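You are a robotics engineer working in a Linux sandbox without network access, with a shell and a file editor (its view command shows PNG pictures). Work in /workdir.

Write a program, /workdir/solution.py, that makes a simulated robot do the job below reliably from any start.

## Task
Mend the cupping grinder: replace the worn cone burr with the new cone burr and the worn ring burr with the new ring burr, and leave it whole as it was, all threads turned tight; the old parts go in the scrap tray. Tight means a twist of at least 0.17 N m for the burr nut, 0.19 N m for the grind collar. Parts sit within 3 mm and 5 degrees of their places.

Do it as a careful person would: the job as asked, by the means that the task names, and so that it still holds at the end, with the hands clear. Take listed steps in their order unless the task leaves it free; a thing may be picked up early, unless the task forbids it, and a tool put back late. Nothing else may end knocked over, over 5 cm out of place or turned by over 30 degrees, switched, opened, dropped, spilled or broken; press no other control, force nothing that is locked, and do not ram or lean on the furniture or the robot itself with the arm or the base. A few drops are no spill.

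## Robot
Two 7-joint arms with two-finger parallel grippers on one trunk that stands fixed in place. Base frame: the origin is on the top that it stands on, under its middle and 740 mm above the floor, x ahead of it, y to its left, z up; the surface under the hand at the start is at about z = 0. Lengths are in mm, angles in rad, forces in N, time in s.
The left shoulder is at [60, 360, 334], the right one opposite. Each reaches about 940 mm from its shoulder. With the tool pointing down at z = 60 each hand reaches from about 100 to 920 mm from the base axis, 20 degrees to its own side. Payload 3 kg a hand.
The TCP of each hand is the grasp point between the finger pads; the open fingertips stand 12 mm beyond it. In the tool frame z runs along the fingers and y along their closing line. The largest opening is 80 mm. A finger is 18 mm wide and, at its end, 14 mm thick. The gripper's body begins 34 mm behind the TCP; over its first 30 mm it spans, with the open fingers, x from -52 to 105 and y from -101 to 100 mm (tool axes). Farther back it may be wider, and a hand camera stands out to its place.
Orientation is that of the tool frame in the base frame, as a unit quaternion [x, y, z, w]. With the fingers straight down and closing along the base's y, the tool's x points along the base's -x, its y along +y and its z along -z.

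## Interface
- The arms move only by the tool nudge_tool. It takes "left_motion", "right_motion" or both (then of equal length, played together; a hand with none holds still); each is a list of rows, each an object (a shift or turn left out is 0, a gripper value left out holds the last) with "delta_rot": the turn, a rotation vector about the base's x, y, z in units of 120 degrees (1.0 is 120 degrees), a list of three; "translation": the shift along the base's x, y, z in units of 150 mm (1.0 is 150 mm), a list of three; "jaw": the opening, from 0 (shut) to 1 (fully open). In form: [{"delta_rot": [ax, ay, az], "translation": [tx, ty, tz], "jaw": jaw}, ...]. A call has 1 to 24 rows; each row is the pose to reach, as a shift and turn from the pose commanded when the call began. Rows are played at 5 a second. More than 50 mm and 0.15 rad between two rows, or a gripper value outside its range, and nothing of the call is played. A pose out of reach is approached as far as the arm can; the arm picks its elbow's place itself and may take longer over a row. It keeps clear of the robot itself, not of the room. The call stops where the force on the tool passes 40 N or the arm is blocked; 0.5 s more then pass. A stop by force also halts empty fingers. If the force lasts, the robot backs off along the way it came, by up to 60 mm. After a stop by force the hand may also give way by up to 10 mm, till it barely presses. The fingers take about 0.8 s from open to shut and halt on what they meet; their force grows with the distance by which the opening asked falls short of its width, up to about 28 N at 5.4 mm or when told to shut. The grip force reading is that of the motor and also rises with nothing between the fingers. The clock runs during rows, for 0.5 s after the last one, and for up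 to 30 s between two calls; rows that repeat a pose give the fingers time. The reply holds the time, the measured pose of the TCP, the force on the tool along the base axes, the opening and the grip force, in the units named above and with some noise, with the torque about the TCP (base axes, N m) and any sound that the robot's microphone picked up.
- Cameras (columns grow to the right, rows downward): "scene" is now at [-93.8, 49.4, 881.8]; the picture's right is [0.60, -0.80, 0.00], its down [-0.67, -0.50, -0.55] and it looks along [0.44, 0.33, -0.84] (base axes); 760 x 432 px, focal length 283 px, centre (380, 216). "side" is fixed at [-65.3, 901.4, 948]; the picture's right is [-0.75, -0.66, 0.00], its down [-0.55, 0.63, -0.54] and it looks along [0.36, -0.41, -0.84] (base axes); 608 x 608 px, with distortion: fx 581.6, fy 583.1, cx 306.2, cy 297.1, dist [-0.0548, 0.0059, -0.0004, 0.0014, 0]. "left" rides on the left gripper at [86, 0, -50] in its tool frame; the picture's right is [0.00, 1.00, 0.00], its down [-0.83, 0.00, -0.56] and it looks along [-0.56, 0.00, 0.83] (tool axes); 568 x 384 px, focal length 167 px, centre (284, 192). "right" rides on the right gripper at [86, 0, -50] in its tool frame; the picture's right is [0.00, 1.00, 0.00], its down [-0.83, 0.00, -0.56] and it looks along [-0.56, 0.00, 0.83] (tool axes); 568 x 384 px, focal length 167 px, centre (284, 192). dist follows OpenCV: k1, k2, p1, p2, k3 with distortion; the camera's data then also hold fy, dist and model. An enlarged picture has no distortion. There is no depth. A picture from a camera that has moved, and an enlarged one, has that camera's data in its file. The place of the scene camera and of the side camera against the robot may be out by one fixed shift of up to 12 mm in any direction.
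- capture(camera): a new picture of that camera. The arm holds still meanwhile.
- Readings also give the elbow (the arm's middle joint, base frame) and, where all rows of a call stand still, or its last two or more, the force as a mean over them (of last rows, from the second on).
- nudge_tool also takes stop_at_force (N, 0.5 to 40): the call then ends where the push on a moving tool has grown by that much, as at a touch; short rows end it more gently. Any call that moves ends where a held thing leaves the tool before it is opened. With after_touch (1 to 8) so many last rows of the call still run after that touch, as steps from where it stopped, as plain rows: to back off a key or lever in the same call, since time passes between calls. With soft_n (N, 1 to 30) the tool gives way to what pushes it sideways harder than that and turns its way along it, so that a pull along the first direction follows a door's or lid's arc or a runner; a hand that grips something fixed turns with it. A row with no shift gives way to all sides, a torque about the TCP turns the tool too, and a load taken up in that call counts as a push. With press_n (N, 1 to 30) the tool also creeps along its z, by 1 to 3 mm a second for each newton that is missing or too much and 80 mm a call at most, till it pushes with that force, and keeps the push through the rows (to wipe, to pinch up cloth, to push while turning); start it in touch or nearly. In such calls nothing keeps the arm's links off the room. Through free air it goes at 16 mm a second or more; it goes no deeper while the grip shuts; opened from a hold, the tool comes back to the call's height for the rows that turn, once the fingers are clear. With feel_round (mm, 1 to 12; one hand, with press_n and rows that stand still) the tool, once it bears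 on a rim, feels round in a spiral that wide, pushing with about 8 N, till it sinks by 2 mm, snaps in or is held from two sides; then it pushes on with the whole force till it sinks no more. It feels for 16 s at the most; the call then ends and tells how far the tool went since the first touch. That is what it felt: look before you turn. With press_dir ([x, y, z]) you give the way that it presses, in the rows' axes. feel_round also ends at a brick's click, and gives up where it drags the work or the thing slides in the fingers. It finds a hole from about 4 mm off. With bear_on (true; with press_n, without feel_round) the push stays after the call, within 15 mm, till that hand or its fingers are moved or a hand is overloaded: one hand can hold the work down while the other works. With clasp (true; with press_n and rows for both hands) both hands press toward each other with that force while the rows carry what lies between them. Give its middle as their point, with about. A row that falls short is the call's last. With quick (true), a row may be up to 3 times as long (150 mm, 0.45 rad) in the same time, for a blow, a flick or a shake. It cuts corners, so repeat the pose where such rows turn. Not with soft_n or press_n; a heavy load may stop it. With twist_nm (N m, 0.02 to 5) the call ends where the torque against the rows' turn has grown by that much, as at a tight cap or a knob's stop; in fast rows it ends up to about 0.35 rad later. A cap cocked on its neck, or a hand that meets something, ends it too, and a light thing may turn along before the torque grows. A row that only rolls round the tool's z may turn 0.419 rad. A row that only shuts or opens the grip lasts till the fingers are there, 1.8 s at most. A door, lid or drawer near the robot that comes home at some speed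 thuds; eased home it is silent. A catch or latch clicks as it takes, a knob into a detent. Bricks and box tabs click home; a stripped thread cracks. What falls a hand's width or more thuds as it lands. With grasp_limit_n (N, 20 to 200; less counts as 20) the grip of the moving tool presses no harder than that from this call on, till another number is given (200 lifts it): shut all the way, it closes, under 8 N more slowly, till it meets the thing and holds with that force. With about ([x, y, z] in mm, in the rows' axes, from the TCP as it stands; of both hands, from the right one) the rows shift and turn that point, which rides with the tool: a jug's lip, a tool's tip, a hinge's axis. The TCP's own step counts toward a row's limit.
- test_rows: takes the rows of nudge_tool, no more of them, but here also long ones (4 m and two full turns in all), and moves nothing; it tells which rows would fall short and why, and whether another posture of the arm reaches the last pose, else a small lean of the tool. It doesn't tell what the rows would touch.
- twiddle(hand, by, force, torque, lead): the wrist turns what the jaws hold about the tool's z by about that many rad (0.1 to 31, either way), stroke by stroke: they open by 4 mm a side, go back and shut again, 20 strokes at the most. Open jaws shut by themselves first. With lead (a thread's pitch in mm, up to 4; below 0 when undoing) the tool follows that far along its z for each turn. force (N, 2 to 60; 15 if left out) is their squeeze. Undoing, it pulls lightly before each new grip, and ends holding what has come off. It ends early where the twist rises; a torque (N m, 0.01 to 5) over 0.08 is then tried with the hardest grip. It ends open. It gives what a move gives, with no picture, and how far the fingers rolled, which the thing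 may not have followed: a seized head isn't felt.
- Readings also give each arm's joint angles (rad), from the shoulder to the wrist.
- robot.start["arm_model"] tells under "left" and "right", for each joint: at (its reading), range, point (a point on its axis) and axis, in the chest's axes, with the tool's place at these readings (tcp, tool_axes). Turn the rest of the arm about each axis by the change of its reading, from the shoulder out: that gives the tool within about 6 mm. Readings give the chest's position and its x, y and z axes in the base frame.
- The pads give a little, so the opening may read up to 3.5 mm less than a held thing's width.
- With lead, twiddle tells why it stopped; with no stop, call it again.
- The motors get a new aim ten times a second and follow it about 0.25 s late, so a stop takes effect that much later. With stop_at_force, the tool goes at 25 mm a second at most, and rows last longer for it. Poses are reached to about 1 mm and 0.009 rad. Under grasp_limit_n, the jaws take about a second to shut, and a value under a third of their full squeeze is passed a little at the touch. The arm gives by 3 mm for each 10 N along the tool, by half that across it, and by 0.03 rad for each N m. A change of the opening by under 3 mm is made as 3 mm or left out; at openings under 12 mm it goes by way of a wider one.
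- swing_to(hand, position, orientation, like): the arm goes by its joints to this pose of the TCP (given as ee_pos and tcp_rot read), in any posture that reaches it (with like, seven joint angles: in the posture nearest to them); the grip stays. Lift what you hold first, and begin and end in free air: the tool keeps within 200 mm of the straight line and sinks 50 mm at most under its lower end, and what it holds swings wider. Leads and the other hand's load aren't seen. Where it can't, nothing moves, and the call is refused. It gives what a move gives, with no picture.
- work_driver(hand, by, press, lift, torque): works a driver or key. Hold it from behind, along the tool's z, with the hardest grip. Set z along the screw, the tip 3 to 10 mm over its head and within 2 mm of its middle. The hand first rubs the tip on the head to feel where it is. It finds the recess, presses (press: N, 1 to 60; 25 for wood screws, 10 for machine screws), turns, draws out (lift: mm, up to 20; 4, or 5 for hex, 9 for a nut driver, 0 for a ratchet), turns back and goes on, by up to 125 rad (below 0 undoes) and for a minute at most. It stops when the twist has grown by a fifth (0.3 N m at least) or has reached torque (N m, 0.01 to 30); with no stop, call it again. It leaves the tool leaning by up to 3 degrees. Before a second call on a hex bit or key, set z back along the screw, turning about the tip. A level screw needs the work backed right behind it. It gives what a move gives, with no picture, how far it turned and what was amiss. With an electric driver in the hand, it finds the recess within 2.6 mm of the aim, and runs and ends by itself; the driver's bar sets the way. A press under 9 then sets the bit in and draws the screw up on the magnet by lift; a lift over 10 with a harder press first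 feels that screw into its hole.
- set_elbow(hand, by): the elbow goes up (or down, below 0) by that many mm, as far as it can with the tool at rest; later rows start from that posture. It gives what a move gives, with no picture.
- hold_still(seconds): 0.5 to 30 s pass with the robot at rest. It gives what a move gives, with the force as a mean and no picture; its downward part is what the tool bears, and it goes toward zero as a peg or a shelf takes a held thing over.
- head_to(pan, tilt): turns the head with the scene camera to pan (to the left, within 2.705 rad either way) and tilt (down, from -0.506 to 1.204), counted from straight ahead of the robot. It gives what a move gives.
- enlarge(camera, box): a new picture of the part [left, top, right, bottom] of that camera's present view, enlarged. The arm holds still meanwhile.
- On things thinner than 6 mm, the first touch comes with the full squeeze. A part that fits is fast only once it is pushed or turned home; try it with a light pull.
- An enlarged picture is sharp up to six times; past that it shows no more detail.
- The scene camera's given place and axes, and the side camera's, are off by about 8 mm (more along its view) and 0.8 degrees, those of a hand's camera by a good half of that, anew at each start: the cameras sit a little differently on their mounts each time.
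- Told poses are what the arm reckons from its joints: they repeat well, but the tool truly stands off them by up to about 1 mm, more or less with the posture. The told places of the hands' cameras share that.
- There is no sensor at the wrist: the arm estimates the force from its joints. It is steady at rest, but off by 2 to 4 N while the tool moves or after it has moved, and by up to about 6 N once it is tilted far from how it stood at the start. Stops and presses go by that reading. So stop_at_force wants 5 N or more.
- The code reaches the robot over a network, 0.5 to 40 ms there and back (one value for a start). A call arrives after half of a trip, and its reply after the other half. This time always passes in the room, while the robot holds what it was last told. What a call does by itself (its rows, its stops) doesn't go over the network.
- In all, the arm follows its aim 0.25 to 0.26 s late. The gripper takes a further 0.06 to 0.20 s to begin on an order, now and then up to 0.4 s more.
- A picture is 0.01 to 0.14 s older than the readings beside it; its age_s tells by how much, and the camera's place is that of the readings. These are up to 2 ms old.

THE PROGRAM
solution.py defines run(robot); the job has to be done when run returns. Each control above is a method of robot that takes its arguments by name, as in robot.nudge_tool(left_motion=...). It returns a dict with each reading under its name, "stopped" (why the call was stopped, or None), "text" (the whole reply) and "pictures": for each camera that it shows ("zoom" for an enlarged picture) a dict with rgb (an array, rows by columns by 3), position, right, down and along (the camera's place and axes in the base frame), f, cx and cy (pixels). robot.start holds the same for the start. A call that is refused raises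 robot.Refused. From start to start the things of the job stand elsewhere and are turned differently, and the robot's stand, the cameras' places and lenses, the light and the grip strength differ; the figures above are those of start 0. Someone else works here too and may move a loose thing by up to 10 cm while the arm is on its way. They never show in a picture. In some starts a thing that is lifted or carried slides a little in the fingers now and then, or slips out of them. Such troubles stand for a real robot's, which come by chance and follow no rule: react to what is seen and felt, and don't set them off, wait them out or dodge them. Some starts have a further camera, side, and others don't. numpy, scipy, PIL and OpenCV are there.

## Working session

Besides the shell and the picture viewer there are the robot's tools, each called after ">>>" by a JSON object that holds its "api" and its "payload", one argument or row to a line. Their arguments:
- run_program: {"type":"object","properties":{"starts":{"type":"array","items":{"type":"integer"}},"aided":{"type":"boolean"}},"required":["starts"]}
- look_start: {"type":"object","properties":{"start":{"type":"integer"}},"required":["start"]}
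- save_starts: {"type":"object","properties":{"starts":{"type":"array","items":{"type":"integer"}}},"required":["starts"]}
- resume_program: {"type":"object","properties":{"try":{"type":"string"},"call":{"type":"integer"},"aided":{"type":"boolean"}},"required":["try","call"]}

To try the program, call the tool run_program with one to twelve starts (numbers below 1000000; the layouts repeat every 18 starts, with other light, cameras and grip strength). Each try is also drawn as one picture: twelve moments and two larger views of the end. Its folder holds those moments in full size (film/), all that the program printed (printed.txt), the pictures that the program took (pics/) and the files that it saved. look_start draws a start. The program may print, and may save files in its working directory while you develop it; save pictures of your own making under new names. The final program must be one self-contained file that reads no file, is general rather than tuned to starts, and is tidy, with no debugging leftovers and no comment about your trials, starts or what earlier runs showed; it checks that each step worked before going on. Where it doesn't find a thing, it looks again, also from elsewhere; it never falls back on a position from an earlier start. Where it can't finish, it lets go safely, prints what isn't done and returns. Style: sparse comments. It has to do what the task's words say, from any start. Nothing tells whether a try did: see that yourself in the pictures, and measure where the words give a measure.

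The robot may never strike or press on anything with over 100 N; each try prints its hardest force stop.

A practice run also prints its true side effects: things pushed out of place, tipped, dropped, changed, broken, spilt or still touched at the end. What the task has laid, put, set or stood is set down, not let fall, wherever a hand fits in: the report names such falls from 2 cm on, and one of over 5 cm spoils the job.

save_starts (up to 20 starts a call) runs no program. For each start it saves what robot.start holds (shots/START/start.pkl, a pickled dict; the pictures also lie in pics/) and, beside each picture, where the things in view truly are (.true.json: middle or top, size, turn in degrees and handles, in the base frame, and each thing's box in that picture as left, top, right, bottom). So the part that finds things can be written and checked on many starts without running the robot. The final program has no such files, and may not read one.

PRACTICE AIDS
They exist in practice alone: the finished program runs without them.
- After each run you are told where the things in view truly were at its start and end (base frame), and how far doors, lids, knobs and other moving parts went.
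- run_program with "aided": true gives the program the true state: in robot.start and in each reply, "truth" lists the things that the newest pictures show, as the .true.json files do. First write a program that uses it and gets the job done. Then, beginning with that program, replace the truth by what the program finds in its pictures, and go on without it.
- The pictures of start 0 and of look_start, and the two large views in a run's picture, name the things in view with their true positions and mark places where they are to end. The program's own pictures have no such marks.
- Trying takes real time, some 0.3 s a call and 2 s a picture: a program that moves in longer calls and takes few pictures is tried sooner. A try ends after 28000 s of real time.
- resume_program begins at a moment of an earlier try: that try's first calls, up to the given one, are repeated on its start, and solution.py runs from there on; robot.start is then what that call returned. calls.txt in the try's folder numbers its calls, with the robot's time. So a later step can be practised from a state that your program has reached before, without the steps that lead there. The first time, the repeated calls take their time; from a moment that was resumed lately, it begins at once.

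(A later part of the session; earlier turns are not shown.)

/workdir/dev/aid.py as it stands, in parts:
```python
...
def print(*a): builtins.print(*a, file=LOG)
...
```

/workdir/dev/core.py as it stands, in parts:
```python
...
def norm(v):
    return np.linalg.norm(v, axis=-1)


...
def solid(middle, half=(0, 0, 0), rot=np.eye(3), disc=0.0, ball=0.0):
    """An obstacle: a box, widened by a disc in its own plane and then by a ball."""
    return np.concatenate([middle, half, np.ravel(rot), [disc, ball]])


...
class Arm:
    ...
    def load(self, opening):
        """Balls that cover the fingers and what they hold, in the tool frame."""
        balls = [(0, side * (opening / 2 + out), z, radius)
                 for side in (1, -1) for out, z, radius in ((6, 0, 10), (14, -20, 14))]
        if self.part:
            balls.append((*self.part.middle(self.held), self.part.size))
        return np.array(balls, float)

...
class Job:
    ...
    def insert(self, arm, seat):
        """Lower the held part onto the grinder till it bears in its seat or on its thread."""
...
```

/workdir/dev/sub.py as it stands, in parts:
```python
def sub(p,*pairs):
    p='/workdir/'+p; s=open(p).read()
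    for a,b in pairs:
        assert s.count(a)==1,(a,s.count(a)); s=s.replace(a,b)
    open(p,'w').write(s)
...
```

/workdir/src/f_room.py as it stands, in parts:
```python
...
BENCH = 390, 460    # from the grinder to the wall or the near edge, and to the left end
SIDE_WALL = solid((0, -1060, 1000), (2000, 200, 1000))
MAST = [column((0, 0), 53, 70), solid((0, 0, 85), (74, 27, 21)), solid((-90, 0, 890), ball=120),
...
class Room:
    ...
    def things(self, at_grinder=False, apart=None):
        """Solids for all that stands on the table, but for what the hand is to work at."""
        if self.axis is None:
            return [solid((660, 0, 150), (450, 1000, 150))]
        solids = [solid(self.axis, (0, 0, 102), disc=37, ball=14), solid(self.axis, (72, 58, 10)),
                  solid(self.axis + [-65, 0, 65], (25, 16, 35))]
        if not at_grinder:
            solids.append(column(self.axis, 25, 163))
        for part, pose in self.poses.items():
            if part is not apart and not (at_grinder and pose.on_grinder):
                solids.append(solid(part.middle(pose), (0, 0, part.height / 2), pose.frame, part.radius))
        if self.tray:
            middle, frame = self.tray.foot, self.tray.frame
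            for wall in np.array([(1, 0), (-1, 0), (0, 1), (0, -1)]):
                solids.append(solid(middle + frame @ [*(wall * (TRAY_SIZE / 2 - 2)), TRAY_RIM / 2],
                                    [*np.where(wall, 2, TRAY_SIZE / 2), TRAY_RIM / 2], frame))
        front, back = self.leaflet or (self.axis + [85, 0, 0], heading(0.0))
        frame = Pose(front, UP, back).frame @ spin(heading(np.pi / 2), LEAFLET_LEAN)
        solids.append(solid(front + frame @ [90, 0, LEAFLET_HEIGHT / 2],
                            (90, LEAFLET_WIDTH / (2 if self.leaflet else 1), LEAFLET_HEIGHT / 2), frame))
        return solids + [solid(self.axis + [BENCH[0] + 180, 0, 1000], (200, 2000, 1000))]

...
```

```bash
cd /workdir; cat src/c_vision.py; ls shots | head -50; ls shots/13 shots/13/pics; cat shots/13/pics/*side.true.json | head -60
```

```text
# ---------------------------------------------------------------- vision

class View:
    """A picture with its camera; hand is (position, frame, opening) if fingers show in it."""

    def __init__(self, picture, mount=None, hand=None, ground=None):
        self.image = cv2.GaussianBlur(picture["rgb"].astype(np.float32), (0, 0), 1.0)
        self.f, self.centre = picture["f"], np.array([picture["cx"], picture["cy"]]) - 0.5
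        self.size = np.array(self.image.shape[1::-1])
        axes = np.column_stack([picture[key] for key in ("right", "down", "along")])
        self.told = np.array(picture["position"], float), Rotation.from_matrix(axes).as_matrix()
        self.hand = hand
        self.ground = np.median(self.image, (0, 1)) if ground is None else ground
        self.remount(np.zeros(6) if mount is None else mount)

    def remount(self, mount):
        position, axes = self.told
        self.eye = position + axes @ mount[:3]
        self.axes = axes @ Rotation.from_rotvec(mount[3:]).as_matrix()

    def moved(self, rot, shift):
        view = copy.copy(self)
        view.eye, view.axes = rot @ self.eye + shift, rot @ self.axes
        view.told = rot @ self.told[0] + shift, rot @ self.told[1]
        return view

    def project(self, points):
        local = (points - self.eye) @ self.axes
        return local[..., :2] / np.maximum(local[..., 2:], 1.0) * self.f + self.centre

    def scale(self, point):
        return self.f / max((point - self.eye) @ self.axes[:, 2], 1.0)

    def shows(self, points, border=2):
        pixel = self.project(points)
        return ((pixel > border) & (pixel < self.size - 1 - border)).all(-1)

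    def colours(self, pixel):
        grid = np.clip(pixel, -9, 9999).astype(np.float32).reshape(len(pixel), -1, 2)
        found = cv2.remap(self.image, grid, None, cv2.INTER_LINEAR, borderValue=(np.nan,) * 3)
        return found.reshape(pixel.shape[:-1] + (3,))

    def from_above(self, middle, half, step):
        """The picture laid onto the level plane through middle, and the point of each pixel."""
        points = grid(middle, half, step)
        return self.colours(self.project(points)), points

    def behind_fingers(self, points):
        if self.hand is None:
            return np.zeros(len(points), bool)
        position, rot, opening = self.hand
        start, eye = (points - position) @ rot, (self.eye - position) @ rot
        ray = start[:, None] + np.linspace(0, 0.6, 40)[:, None] * (eye - start)[:, None]
        x, y, z = abs(ray[..., 0]), abs(ray[..., 1]) - opening / 2, ray[..., 2]
        pad = (x < 10) & (z < 13) & (z > -7) & (y > -0.6) & (y < 16)
        stem = (x < 12) & (z <= -7) & (y > 4) & (y < 27)
        return (pad | stem | ((x < 22) & (z < -33))).any(1)

    def edges(self, points, tangents, reach):
        """The edge next to each point, within reach pixels: its pixel, normal and whether it is clear."""
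        pixel = self.project(points)
        along = unit(self.project(points + 0.05 * tangents) - pixel)
        normal = along[:, ::-1] * [1, -1]
        steps = np.arange(-np.ceil(reach) - 2, np.ceil(reach) + 2.1, 0.5)
        line = pixel[:, None] + steps[:, None] * normal[:, None]
        strip = sum(self.colours(line + k * along[:, None]) for k in (-2, 0, 2)) / 3
        slope = np.nan_to_num(norm(strip[:, 2:] - strip[:, :-2]))
        left, mid, right = slope[:, :-2], slope[:, 1:-1], slope[:, 2:]
        offset = steps[2:-2] + 0.25 * (right - left) / np.maximum(2 * mid - left - right, 1e-6)
        floor = np.clip(2.5 * np.percentile(slope, 25), 1.2, 3.0)
        merit = ((mid >= left) & (mid > right) & (mid > floor)) * np.sqrt(mid) * np.exp(-(steps[2:-2] / reach) ** 2)
        best = np.arange(len(points)), merit.argmax(1)
        clear = merit[best] > 0
        return pixel + (offset[best] * clear)[:, None] * normal, normal, clear


def visible(view, part, pose, points, tangents):
    """Those of the part's own points that the camera sees, in the base frame."""
    frame = pose.frame
    eye = (view.eye - pose.foot) @ frame
    steps = np.geomspace(0.8, 2 * part.radius + part.height, 70)
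    free = ~part.contains(points[:, None] + steps[:, None] * unit(eye - points)[:, None]).any(1)
    points, tangents = points[free] @ frame.T + pose.foot, tangents[free] @ frame.T
    keep = ~view.behind_fingers(points)
    return points[keep], tangents[keep]


def outline(view, part, pose):
    """Points and tangents along the part's rims and flanks."""
    points, tangents = [], []
    for radius, height in part.rims:
        round_ = np.linspace(0, TURN, int(28 + 2 * radius), endpoint=False)
        points.append(radius * heading(round_) + height * UP)
        tangents.append(heading(round_ + np.pi / 2))
    eye = (view.eye - pose.foot) @ pose.frame
    for (r0, z0), (r1, z1) in zip(part.profile, part.profile[1:]):
        cosine = (r0 + (r1 - r0) * (eye[2] - z0) / max(z1 - z0, 1e-6)) / max(norm(eye[:2]), 1e-6)
        if z1 - z0 > 5 and abs(cosine) < 0.95:
            share = np.linspace(0.1, 0.9, int(4 + (z1 - z0) / 2))[:, None]
            for out in heading(np.arctan2(eye[1], eye[0]) + np.array([1, -1]) * np.arccos(cosine)):
                low, high = r0 * out + z0 * UP, r1 * out + z1 * UP
                points.append(low + share * (high - low))
                tangents.append(np.tile(unit(high - low), (len(share), 1)))
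    return visible(view, part, pose, np.concatenate(points), np.concatenate(tangents))


def support(view, part, pose):
    """The share of the part's outline that lies on an edge; where its lines run together they count once."""
    points, tangents = outline(view, part, pose)
    if len(points) < 8:
        return 0.0
    scale, pixel = view.scale(points[0]), view.project(points)
    slack = max(1.0, 0.3 * scale)
    edge, _, clear = view.edges(points, tangents, slack)
    crowd = KDTree(pixel).query_ball_point(pixel, 0.12 * part.size * scale, return_length=True)
    return float(np.average(clear * np.exp(-(norm(edge - pixel) / slack) ** 2), weights=1 / crowd))


def fit(view, part, pose, doubt, frame=np.eye(3)):
    """Draw the outline onto the edges, within the doubt in shift and turn along frame. Gives pose and support."""
    doubt, gone = np.maximum(doubt, 1e-4), np.zeros(6)
    for reach in (1.6, 1.0, 0.6, 0.4):
        points, tangents = outline(view, part, pose)
        if len(points) < 20:
            return pose, 0.0
        middle = pose.foot + part.face * pose.axis
        reach = max(reach * view.scale(middle), 1.5)
        target, normal, clear = view.edges(points, tangents, reach)
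        pixel = view.project(points)
        miss = dot(target - pixel, normal)
        moves = [*frame.T, *(np.cross(axis, points - middle) for axis in frame.T)]
        slope = np.column_stack([dot(view.project(points + 1e-3 * move) - pixel, normal) * 1e3 for move in moves])
        step = np.zeros(6)
        for spread in (1.0, 0.5, 0.25):
            weight = clear / (1 + ((miss - slope @ step) / (spread * reach)) ** 2) / 10
            step = np.linalg.solve(slope.T * weight @ slope + np.diag(doubt ** -2), slope.T * weight @ miss - gone / doubt ** 2)
        gone += step
        rot = Rotation.from_rotvec(frame @ step[3:]).as_matrix()
        pose = pose.moved(rot, middle + frame @ step[:3] - rot @ middle)
    return pose, support(view, part, pose)


def edge_field(view, middle, half, step):
    """The edges in the level plane through middle, as complex numbers of twice their direction."""
    picture = np.sqrt(view.from_above(middle, half, step)[0] + 8)
    slope = cv2.Sobel(picture, cv2.CV_32F, 0, 1) + 1j * cv2.Sobel(picture, cv2.CV_32F, 1, 0)
    edge = np.nan_to_num((slope ** 2).sum(-1))
    edge /= abs(edge) + 12 * np.median(abs(edge[edge != 0]) if edge.any() else 1) ** 0.5 * 0.2
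    return [cv2.GaussianBlur(np.float32(side), (0, 0), 0.8) for side in (edge.real, edge.imag)]


def likely(view, part, poses, half):
    """Each pose with the level shift within half that lays its outline best on edges, and how well."""
    middle = np.mean([pose.foot + part.face * pose.axis for pose in poses], 0)
    step = float(np.clip(1 / view.scale(middle), 0.6, 1.5))
    shapes = []
    for pose in poses:
        points, tangents = outline(view, part, pose)
        rays = np.stack([points, points + 0.1 * tangents]) - view.eye
        flat = view.eye + rays * (middle[2] - view.eye[2]) / rays[..., 2:]
        near = norm(flat[0] - points) < 3 * part.radius + part.height
        shapes.append((np.round((flat[0, near] - middle)[:, :2] / step).astype(int),
                       -(unit(flat[1] - flat[0])[near] @ [1, 1j, 0]) ** 2))
    shift = int(half / step)
    border = max(abs(cells).max(initial=0) for cells, _ in shapes)
    real, imag = edge_field(view, middle, (shift + border + 0.5) * step, step)
    found = []
    for pose, (cells, normals) in zip(poses, shapes):
        merit = np.zeros((2 * shift + 1,) * 2, np.float32)
        for (x, y), normal in zip(cells + border, normals.tolist()):
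            window = np.s_[x:x + len(merit), y:y + len(merit)]
            merit += real[window] * normal.real + imag[window] * normal.imag
        best = np.array(np.unravel_index(merit.argmax(), merit.shape))
        found.append((pose.shifted(at_height((best - shift) * step, 0)), merit.max() / (len(cells) + 20)))
    return found


def has_tint(view, part, pose):
    """Whether the part's colour shows where it would be."""
    round_ = heading(np.arange(24) * TURN / 24)
    points = np.concatenate([radius * round_ + height * UP for radius, height in (part.section + np.roll(part.section, 1, 0)) / 2])
    colours = view.colours(view.project(visible(view, part, pose, points, points)[0]))
    colours = (colours[~np.isnan(colours[:, 0])] + 6) / (view.ground + 6)
    if len(colours) <= 8:
        return False
    tint = np.median(np.column_stack([colours.mean(1), colours[:, :2] / colours[:, 1:]]), 0)
    least, most = TINTS[part.colour]
    return ((tint > least) & (tint < most)).all()


def polish(view, part, pose, doubt, frame):
    """The best of the fits from pose and from a little beside it, and its support."""
    shifts = np.concatenate([np.zeros((1, 3)), 2 * frame.T, -2 * frame.T])
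    return max((fit(view, part, pose.shifted(shift), doubt, frame) for shift in shifts), key=itemgetter(1))


def match(view, part, poses, half, doubt, frame):
    """The pose that fits the picture best, starting from poses shifted by up to half, and its support."""
    by_tilt = {}
    for pose, _ in sorted(likely(view, part, poses, half), key=itemgetter(1), reverse=True):
        by_tilt.setdefault(round(pose.tilt, 1), []).append(pose)
    starts = [pose for alike in by_tilt.values() for pose in islice(filter(partial(has_tint, view, part), alike[:200]), 6)]
    pose, merit = max((fit(view, part, pose, doubt, frame) for pose in starts), key=itemgetter(1), default=(None, 0))
    return polish(view, part, pose, doubt, frame) if merit > 0.2 else (None, 0)


def find_part(view, part, poses, half, need):
    """The part's pose, if it shows with the support needed within half of one of the poses."""
    pose, merit = match(view, part, poses, half, (3, 3, 2, 0.03, 0.03, 0.1), np.eye(3)) if poses else (None, 0)
    return pose if merit > need else None


def find_held(view, part, pose):
    """The pose of a part that may have slid or swung between the fingers, or None."""
    position, rot, _ = view.hand
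    doubt = (2, 0.5, 2, 0.01, 0.06, 0)
    poses = [pose.moved(turn, position - turn @ position + slide * rot[:, 2])
             for turn in spin(rot[:, 1], [0, 0.15, -0.15, 0.3, -0.3, 0.5, -0.5]) for slide in (0, 4, 8, -4)]
    moved, merit = match(view, part, poses, 5, doubt, rot)
    pose, merit = max(polish(view, part, pose, doubt, rot), (moved, merit - 0.08), key=itemgetter(1))
    return pose if merit > 0.35 else None


def redness(picture):
    red, green, blue = np.moveaxis(np.nan_to_num(picture) + 10, -1, 0)
    return red ** 2 / (green * blue) * np.minimum(blue / green, 1) ** 2


def find_lugs(view, pose, guess):
    """The ring burr's pose with the line of its lugs; the guessed line wins a near tie."""
    out = heading(np.arange(720) * TURN / 720) @ pose.frame.T
    frames = np.stack([out, np.cross(pose.axis, out), 0 * out + pose.axis], 1)
    points = pose.foot + np.einsum("ekj,ajx->aekx", np.linspace(*LUG_EDGES.swapaxes(0, 1), 7, axis=1)[:, 1:-1], frames)
    pixel = view.project(points)
    normal = unit(pixel[:, :, -1:] - pixel[:, :, :1])[..., ::-1] * [1, -1]
    levels = np.array([np.sqrt(view.colours(pixel + k * normal) + 8).mean(2) for k in range(-2, 3)])
    contrast = norm(np.nan_to_num(levels[2:] - levels[:-2])).max(0)
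    shown = (out @ unit(view.eye - pose.foot) > -0.15) & ~view.behind_fingers(points[:, 0, 2])
    merit = np.exp(np.log(contrast + 0.02).mean(1)) * shown * np.where(abs(out @ guess) > 0.99, 1.2, 1)
    return Pose(pose.foot, pose.axis, out[gaussian_filter1d(merit.reshape(2, -1).max(0), 2, mode="wrap").argmax()])


def find_tray(view, near, half):
    """The pose of the red tray, with its long side as lug, or None."""
    step = 1.5
    picture, points = view.from_above(at_height(near, TRAY_RIM), half, step)
    red = redness(picture)
    mask = cv2.morphologyEx(np.uint8(red > 2.2 * np.percentile(red, 25)), cv2.MORPH_CLOSE, np.ones((5, 5)))
    for contour in cv2.findContours(mask, cv2.RETR_EXTERNAL, cv2.CHAIN_APPROX_NONE)[0]:
        middle, sides, angle = cv2.minAreaRect(np.float32(points[contour[:, 0, 1], contour[:, 0, 0], :2]))
        excess = np.sort(sides)[::-1] - TRAY_SIZE
        if excess.min() > -6 and excess.max() < 24 and cv2.contourArea(contour) * step ** 2 > 0.7 * TRAY_SIZE.prod():
            tray = Pose(at_height(middle, 0), UP, heading(np.radians(angle + 90 * (sides[1] > sides[0]))))
            # The outer walls that face the camera widen the patch on that side.
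            away = (tray.foot - view.eye) @ tray.frame[:, :2]
            return tray.shifted(tray.frame[:, :2] @ (np.clip(away / TRAY_SIZE, -1, 1) * excess / 2))
    return None


def find_leaflet(view, axis):
    """The middle of the leaflet's foot edge and the way it leans back, or None."""
    share = np.linspace(0.03, 0.97, 24)
    rim = np.concatenate([np.column_stack(pair) for side in (0, 1)
                          for pair in ((share, 0 * share + side), (0 * share + side, share))])
    inward = (rim == 0) * 1.0 - (rim == 1)
    rim = (rim - [0.5, 0]) * [LEAFLET_WIDTH, LEAFLET_HEIGHT]
    best = np.array([axis[0] + 125, axis[1], 0.0])
    for span, gap in (((90, 180, 0.42), 16), ((18, 30, 0.08), 7), ((6, 8, 0.025), 3)):
        ticks = np.linspace(-1, 1, 15)
        tried = best + span * np.stack(np.meshgrid(ticks, ticks, ticks), -1).reshape(-1, 3)
        sheet = np.stack([heading(tried[:, 2] + np.pi / 2),
                          heading(tried[:, 2]) * np.sin(LEAFLET_LEAN) + UP * np.cos(LEAFLET_LEAN)], 1)
        inside, outside = (view.colours(view.project((rim + way * inward) @ sheet + (tried * [1, 1, 0])[:, None])).sum(-1)
                           for way in (gap, -gap))
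        merit = np.clip(np.nan_to_num(np.log((inside + 30) / (outside + 30))), -0.1, 0.25).mean(1)
        best = tried[merit.argmax()]
    return (at_height(best, 0), heading(best[2])) if merit.max() > 0.08 else None


def is_rough(view, cells, radius):
    """For each point of the table, whether the view shows an edge or a pattern within radius."""
    around = cells[:, None] + np.linspace(0.3, 1, 24)[:, None] * radius * heading(np.arange(24) * 2.4)
    level = np.log(view.colours(view.project(around)) + 10)
    return ~(np.ptp(level, axis=1).max(-1) < 0.16)


def solve_mount(sightings, height):
    """How the hand camera truly sits, from (view, place) of one point at a known height. Gives mount, point and misses."""
    def misses(x):
        return np.array([(axes @ (x[:3] + Rotation.from_rotvec(x[3:6]).apply(local)) + eye) - at_height(x[6:], height)
                         for (eye, axes), local in seen])

    seen = [(view.told, (place - view.eye) @ view.axes) for view, place in sightings]
    doubt = np.array([4, 4, 6, 0.007, 0.007, 0.007])
    x = least_squares(lambda x: np.append(x[:6] / doubt, misses(x) / 0.4), [0] * 6 + [*sightings[0][1][:2]], x_scale="jac").x
    return x[:6], at_height(x[6:], height), misses(x)
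0
1
10
1001
1002
1003
11
12
123456
13
14
15
16
17
18
19
2
20
21
22
23
29
3
31
34
4
47
5
5004
5005
5006
6
7
77777
8
9
999998
999999
shots/13:
pics
start.pkl

shots/13/pics:
000_left.json
000_left.png
000_left.true.json
000_right.json
000_right.png
000_right.true.json
000_scene.json
000_scene.png
000_scene.true.json
000_side.json
000_side.png
000_side.true.json
{"time_s": 0.0, "things": [{"name": "new cone burr", "centre": [304.0, 398.0, 11.0], "size": [28.0, 28.0, 22.0], "yaw": 86.0, "tilt": 0, "foot_top_z": [0.0, 22.0], "box": [257, 498, 278, 521]}, {"name": "new ring burr", "centre": [72.0, 114.0, 11.0], "size": [50.0, 43.0, 22.0], "yaw": -14.0, "tilt": 0, "foot_top_z": [0.0, 22.0], "box": [359, 346, 388, 371]}, {"name": "bean hopper", "centre": [256.0, 50.0, 196.0], "size": [88.0, 88.0, 84.0], "yaw": -90.0, "tilt": 0, "foot_top_z": [154.0, 238.0], "box": [232, 244, 288, 286]}, {"name": "hopper lid", "centre": [256.0, 50.0, 245.0], "size": [92.0, 92.0, 28.0], "yaw": -90.0, "tilt": 0, "foot_top_z": [231.0, 259.0], "box": [231, 224, 289, 256]}, {"name": "grind collar", "centre": [256.0, 50.0, 144.0], "size": [58.0, 58.0, 41.0], "yaw": -90.0, "tilt": 0, "foot_top_z": [123.0, 164.0], "box": [244, 272, 280, 308]}, {"name": "scrap tray", "top": [137.0, -220.0, 4.0], "size": [124.0, 94.0], "yaw": -63.0}, {"name": "grinder leaflet", "centre": [444.0, 40.0, 133.0], "size": [420.0, 193.0, 265.0], "yaw": -87.0, "tilt": 0, "foot_top_z": [0.0, 265.0], "box": [100, 218, 231, 460]}]}
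```

View /workdir/runs/031_start103/pics/009_scene.png

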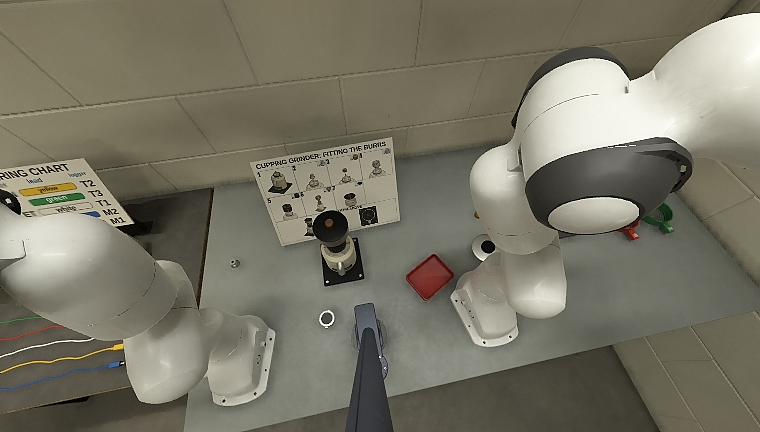

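View /workdir/runs/031_start103/pics/000_side.png

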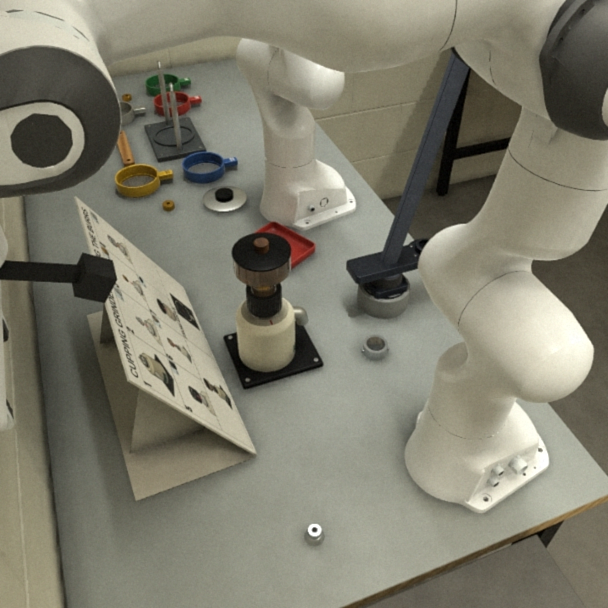

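```bash
cd /workdir; cat dev/t_room3.py | head -50; python3 - <<'E'
import cv2, numpy as np, json
ims=[]
for s in (13,0,16,11,5,2):
    im=cv2.imread(f'shots/{s}/pics/000_scene.png'); cv2.putText(im,str(s),(5,25),0,1,(0,255,255),2); ims.append(im)
cv2.imwrite('pics/m.png', np.vstack([np.hstack(ims[i:i+2]) for i in (0,2,4)]))
E
```

```text
from off import *
job=offline('026_start63',0); r=job.room; arm=r.arms[0]; r.active=arm; del r.poses[LID]
q=arm.chain.inverse(np.array([356.8,159.7,45.]),tool_down(0.78)); m=arm.chain.margin(q)
q=q[abs(m-0.29)<0.04]
c,rad=arm.chain.balls(q)
for k in range(0,len(q),2):
    g=distances(c[k],r.things())-rad; i=g.argmin(); print(q[k],round(arm.chain.strain(q[k:k+1])[0],2),i,g[i].round(),c[k,i].round(), arm.chain.forward(q[k])[0][[3,4,6],0].round().tolist())
```

View /workdir/pics/m.png

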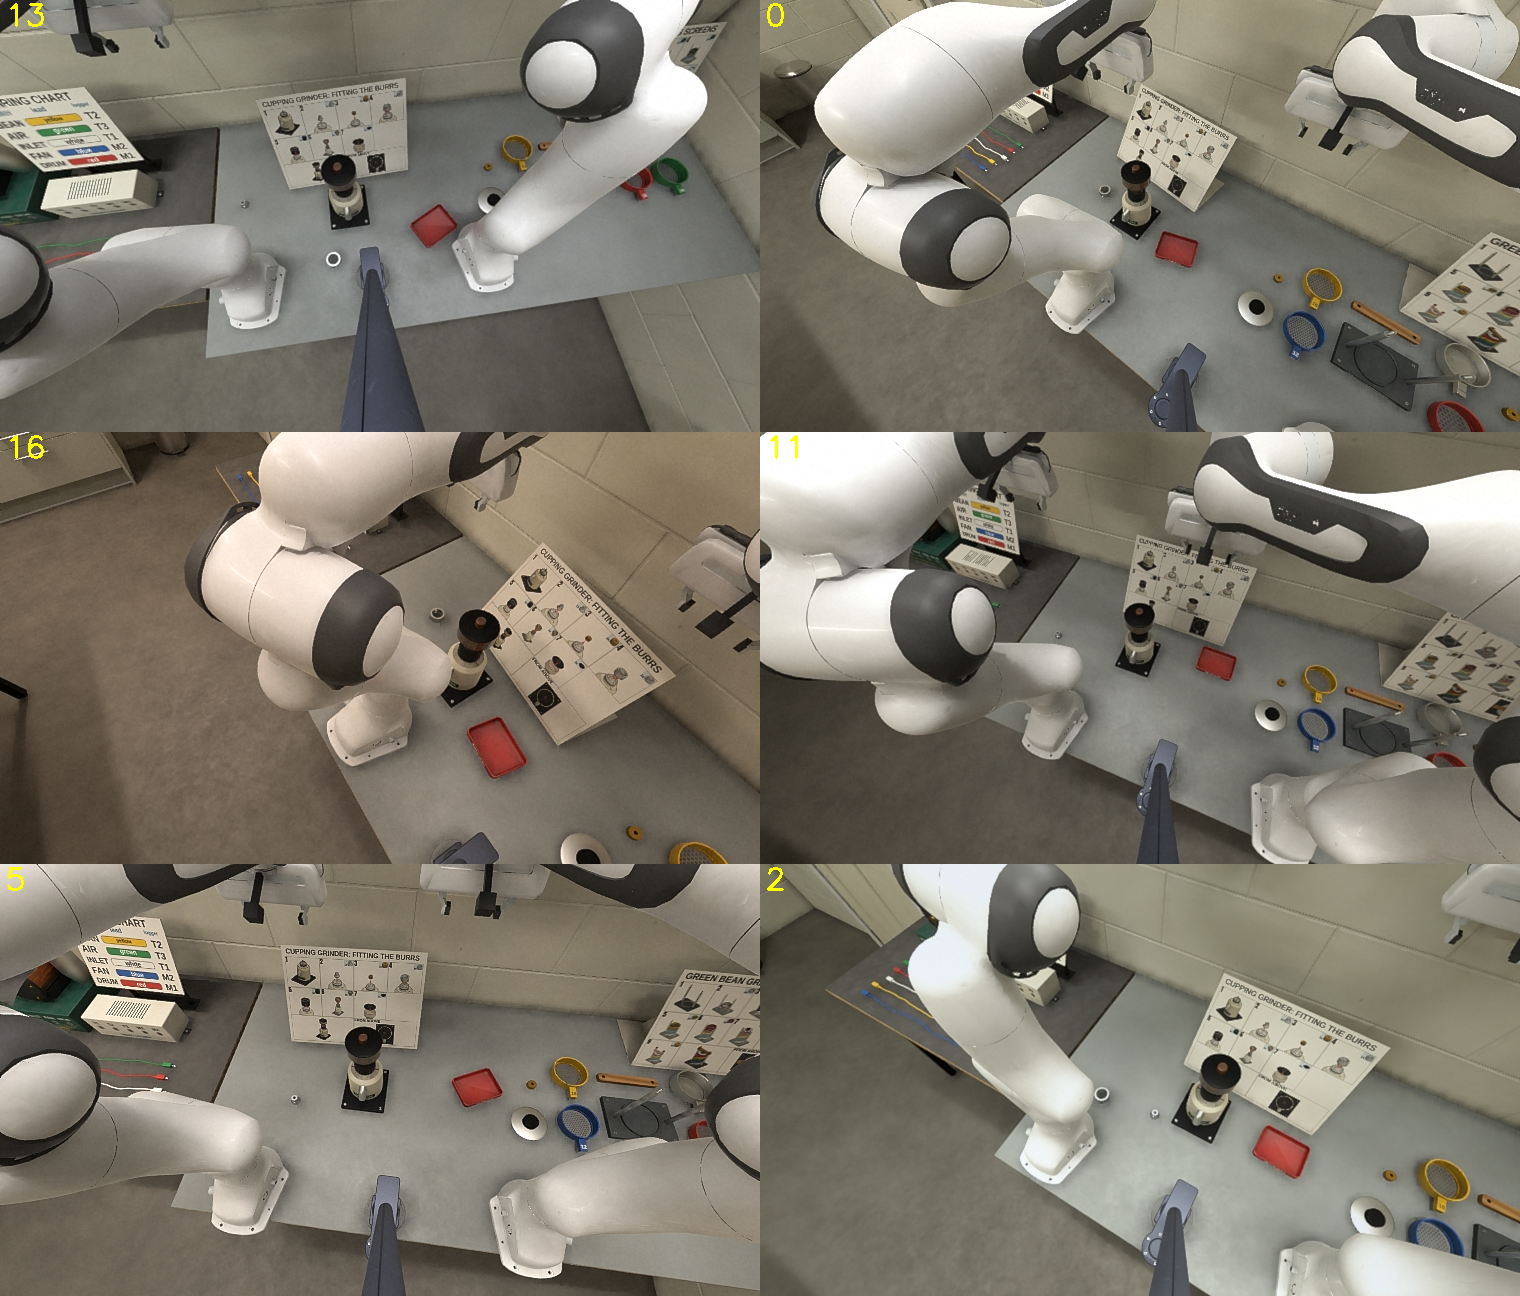

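```bash
cd /workdir; cat shots/13/pics/000_scene.json; python3 - <<'E'
import numpy as np, json, pickle
G={13:(256,50),0:(356,400),16:(306,350),11:(356,200),5:(356,100),2:(306,50)}
def ray(s,u,v):
    p=pickle.load(open(f'/workdir/shots/{s}/start.pkl','rb'))['pictures']['scene']
    d=np.array(p['right'])*(u-p['cx'])/p['f']+np.array(p['down'])*(v-p['cy'])/p['f']+np.array(p['along'])
    return np.array(p['position'])-[*G[s],0], d/np.linalg.norm(d)
def tri(name,obs):
    R=[ray(*o) for o in obs]
    A=sum(np.eye(3)-np.outer(d,d) for e,d in R); b=sum((np.eye(3)-np.outer(d,d))@e for e,d in R)
    x=np.linalg.solve(A,b); print(name,x.round(),[round(np.linalg.norm(np.cross(x-e,d))) for e,d in R], 'at z=0', [(e-d*e[2]/d[2]).round()[:2].tolist() for e,d in R])
tri('chart top right',[(13,102,87),(5,159,53)])
tri('chart bottom right',[(13,135,165),(5,184,129),(11,260,121)])
tri('logger top front right',[(13,137,192),(5,172,158),(11,244,146),(2,279,124)])
tri('post1',[(0,635,333),(11,642,279),(5,660,224)])
tri('post2',[(0,728,377),(11,700,303)])
tri('board top left',[(0,725,233),(11,675,182),(5,683,106)])
tri('board bottom left',[(0,640,305),(11,622,255),(5,634,200)])
tri('white lid',[(0,495,308),(11,510,282),(5,528,259),(2,611,351)])
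tri('yellow',[(0,562,285),(11,560,247),(5,570,208),(2,684,310)])
tri('blue',[(0,544,326),(11,556,291),(5,577,256)])
for z in (200,250,300,350):
    e,d=ray(13,102,87); print(z,(e+d*(z-e[2])/d[2]).round())
E
```

```text
{"position": [-98.5, -8.5, 864.9], "right": [-0.1362, -0.9907, 0.0], "down": [-0.9308, 0.128, -0.3425], "along": [0.3393, -0.0467, -0.9395], "f": 266.1, "cx": 380.0, "cy": 216.0, "age_s": 0.125}chart top right [338. 654. 282.] [18, 18] at z=0 [[689.0, 977.0], [693.0, 1031.0]]
chart bottom right [ 91. 510. 255.] [14, 14, 14] at z=0 [[282.0, 774.0], [286.0, 738.0], [329.0, 783.0]]
logger top front right [142. 722.  20.] [11, 13, 6, 9] at z=0 [[167.0, 747.0], [152.0, 723.0], [156.0, 750.0], [146.0, 742.0]]
post1 [  -3. -735.  196.] [6, 10, 16] at z=0 [[134.0, -848.0], [138.0, -907.0], [99.0, -904.0]]
post2 [  57. -960.  125.] [15, 15] at z=0 [[161.0, -1073.0], [119.0, -1075.0]]
board top left [ 316. -809.  277.] [13, 11, 11] at z=0 [[698.0, -1039.0], [658.0, -1082.0], [647.0, -1141.0]]
board bottom left [ 148. -789.   80.] [18, 3, 20] at z=0 [[232.0, -844.0], [210.0, -849.0], [180.0, -845.0]]
white lid [ -58. -483.   18.] [6, 9, 19, 6] at z=0 [[-45.0, -489.0], [-40.0, -488.0], [-71.0, -484.0], [-46.0, -497.0]]
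yellow [ 122. -617.   40.] [2, 8, 22, 11] at z=0 [[152.0, -631.0], [160.0, -641.0], [123.0, -634.0], [161.0, -650.0]]
blue [ -43. -610.   44.] [12, 6, 19] at z=0 [[-7.0, -628.0], [-14.0, -635.0], [-43.0, -629.0]]
200 [447. 738. 200.]
250 [387. 678. 250.]
300 [327. 618. 300.]
350 [266. 558. 350.]
```

```bash
cd /workdir; cat dev/sub.py dev/build.sh dev/fk.sh; python3 - <<'E'
import sys; sys.path.insert(0,'dev')
from sub import sub
sub('src/f_room.py',
("""SIDE_WALL = solid(""","""# The wall and the tall things of the work places left and right: middle from the grinder, and half size.
SURROUNDS = ((570, 0, 1000), (200, 2000, 1000)), ((200, 1090, 150), (400, 500, 150)), ((200, -1080, 145), (300, 400, 145))
SIDE_WALL = solid("""),
("return solids + [solid(self.axis + [BENCH[0] + 180, 0, 1000], (200, 2000, 1000))]","return solids + [solid(self.axis + middle, half) for middle, half in SURROUNDS]"))
E
dev/build.sh aid.py; cd dev; time ./fk.sh 2>&1 | tail -40
```

```text
def sub(p,*pairs):
    p='/workdir/'+p; s=open(p).read()
    for a,b in pairs:
        assert s.count(a)==1,(a,s.count(a)); s=s.replace(a,b)
    open(p,'w').write(s)
def between(p,a,b,new):
    p='/workdir/'+p; s=open(p).read(); assert s.count(a)==1,(a,s.count(a)); i=s.index(a); j=s.index(b,i+1) if b else len(s)
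    open(p,'w').write(s[:i]+new+s[j:])
#!/bin/bash
# build.sh [extra dev files]: src + extras -> solution.py ; src -> dev/core.py
cd /workdir
python3 - "$@" <<'P'
import sys,glob
t='\n\n\n'.join(open(f).read().strip('\n') for f in sorted(glob.glob('src/*.py')))+'\n'
open('dev/core.py','w').write(t)
open('solution.py','w').write(t+''.join('\n\n'+open('dev/'+f).read() for f in sys.argv[1:]))
P
python3 -m py_compile solution.py
#!/bin/bash
cd /workdir/dev; export OMP_NUM_THREADS=1; python3 fake.py 0 1 2 3 4 5 6 7 8 > /tmp/a.txt 2>&1 & python3 fake.py 9 10 11 12 13 14 15 16 17 > /tmp/b.txt 2>&1; wait; cat /tmp/a.txt /tmp/b.txt | tr -s ' '
0 OK t=593 calls=417 swings=90 cpu=33 survey t=75 lr lid:l [496 100] hopper:r [176 100] collar:l [356 40] ring:l [306 225] nut:l [436 200] cone:l [328 178] cone:l nut:l ring:l collar:l hopper:r lid:l
1 OK t=571 calls=409 swings=85 cpu=37 survey t=67 lr lid:r [ 406 -170] hopper:r [ 466 -310] collar:r [146 110] ring:r [ 231 -194] nut:r [146 -10] cone:l [ 252 -242] cone:r nut:r ring:r collar:r hopper:r lid:r
2 OK t=607 calls=430 swings=93 cpu=38 survey t=66 lr lid:r [326 250] hopper:r [146 110] collar:r [446 230] ring:r [ 286 -208] nut:r [326 -70] cone:r [ 296 -157] cone:r nut:r ring:lL0.3F [ 146 -110] ring:l collar:l hopper:r lid:r
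3 OK t=562 calls=396 swings=74 cpu=34 survey t=67 lr lid:r [ 486 -210] hopper:r [ 406 -330] collar:r [306 270] ring:r [ 278 -205] nut:r [146 -10] cone:r [ 301 -159] cone:r nut:r ring:r collar:r hopper:r lid:r
4 OK t=556 calls=400 swings=77 cpu=36 survey t=65 lr lid:r [156 100] hopper:r [216 -60] collar:r [ 536 -180] ring:l [ 350 -178] nut:l [436 280] cone:l [ 329 -226] cone:l nut:l ring:r collar:r hopper:r lid:r
5 OK t=613 calls=428 swings=96 cpu=42 survey t=71 lr lid:l [276 -80] hopper:l [396 460] collar:l [176 20] ring:l [ 388 -216] nut:l [396 280] cone:l [ 404 -265] cone:r nut:r ring:lL0.3F [396 280] ring:r collar:r hopper:l lid:l
6 OK t=567 calls=401 swings=81 cpu=36 survey t=65 lr lid:r [356 260] hopper:r [ 416 -300] collar:r [156 80] ring:l [ 211 -181] nut:l [176 -40] cone:l [ 229 -229] cone:lF nut:l ring:l collar:r hopper:r lid:r
7 OK t=566 calls=405 swings=81 cpu=38 survey t=66 lr lid:r [ 376 -100] hopper:r [ 536 -160] collar:r [156 100] ring:r [ 227 -194] nut:r [236 -40] cone:l [ 217 -245] cone:lF nut:l ring:r collar:r hopper:r lid:r
8 OK t=568 calls=405 swings=84 cpu=40 survey t=66 lr lid:r [426 230] hopper:r [ 306 -110] collar:r [146 110] ring:l [ 203 -231] nut:l [166 -70] cone:l [ 174 -274] cone:r nut:rF ring:r collar:r hopper:r lid:r
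9 OK t=569 calls=399 swings=77 cpu=30 survey t=64 lr lid:r [356 180] hopper:r [ 416 -340] collar:r [156 60] ring:l [ 277 -173] nut:l [176 -60] cone:l [ 283 -225] cone:lF nut:l ring:r collar:r hopper:r lid:r
10 OK t=564 calls=401 swings=80 cpu=30 survey t=65 lr lid:r [316 260] hopper:r [ 496 -300] collar:r [156 60] ring:l [ 338 -204] nut:l [176 -80] cone:l [ 318 -156] cone:l nut:l ring:lF collar:r hopper:r lid:r
11 OK t=612 calls=444 swings=99 cpu=36 survey t=86 lr lid:r [236 20] hopper:r [156 120] collar:r [416 60] ring:r [421 -55] nut:r [296 -80] cone:r [ 412 -106] cone:lF nut:l ring:lL0.3F [416 400] ring:l collar:r hopper:r lid:r
12 OK t=566 calls=396 swings=77 cpu=32 survey t=62 lr lid:r [176 60] hopper:r [316 280] collar:r [276 140] ring:r [ 297 -230] nut:r [ 376 -140] cone:l [ 265 -271] cone:l nut:l ring:r collar:r hopper:r lid:r
13 OK t=621 calls=424 swings=105 cpu=55 survey t=65 lr lid:r [ 256 -110] hopper:r [ 396 -290] collar:r [256 190] ring:l [ 127 -200] nut:r [296 290] cone:r [ 150 -246] cone:lF nut:r ring:r collar:r hopper:r lid:rF
14 OK t=564 calls=401 swings=79 cpu=33 survey t=64 lr lid:r [156 110] hopper:r [176 -50] collar:r [416 230] ring:l [ 342 -209] nut:l [296 -90] cone:l [ 373 -250] cone:lF nut:l ring:lF collar:l hopper:l lid:lF
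15 OK t=601 calls=424 swings=89 cpu=33 survey t=65 lr lid:r [156 100] hopper:r [196 -40] collar:r [356 260] ring:r [ 284 -220] nut:r [396 -60] cone:r [ 292 -169] cone:r nut:r ring:lL0.3F [496 300] ring:l collar:r hopper:r lid:r
16 OK t=688 calls=479 swings=124 cpu=55 survey t=91 lr lid:r [326 -10] hopper:r [186 10] collar:r [446 -10] ring:r [253 165] nut:r [346 150] cone:r [243 114] cone:lF [346 90] cone:r nut:r ring:l [346 130] ring:r collar:r hopper:r lid:r
17 OK t=562 calls=402 swings=80 cpu=34 survey t=67 lr lid:r [186 10] hopper:r [ 386 -210] collar:r [326 -10] ring:r [ 239 -173] nut:r [346 290] cone:r [ 257 -125] cone:r nut:r ring:r collar:r hopper:r lid:r
real	5m41.470s
user	11m14.078s
sys	0m0.436s
```

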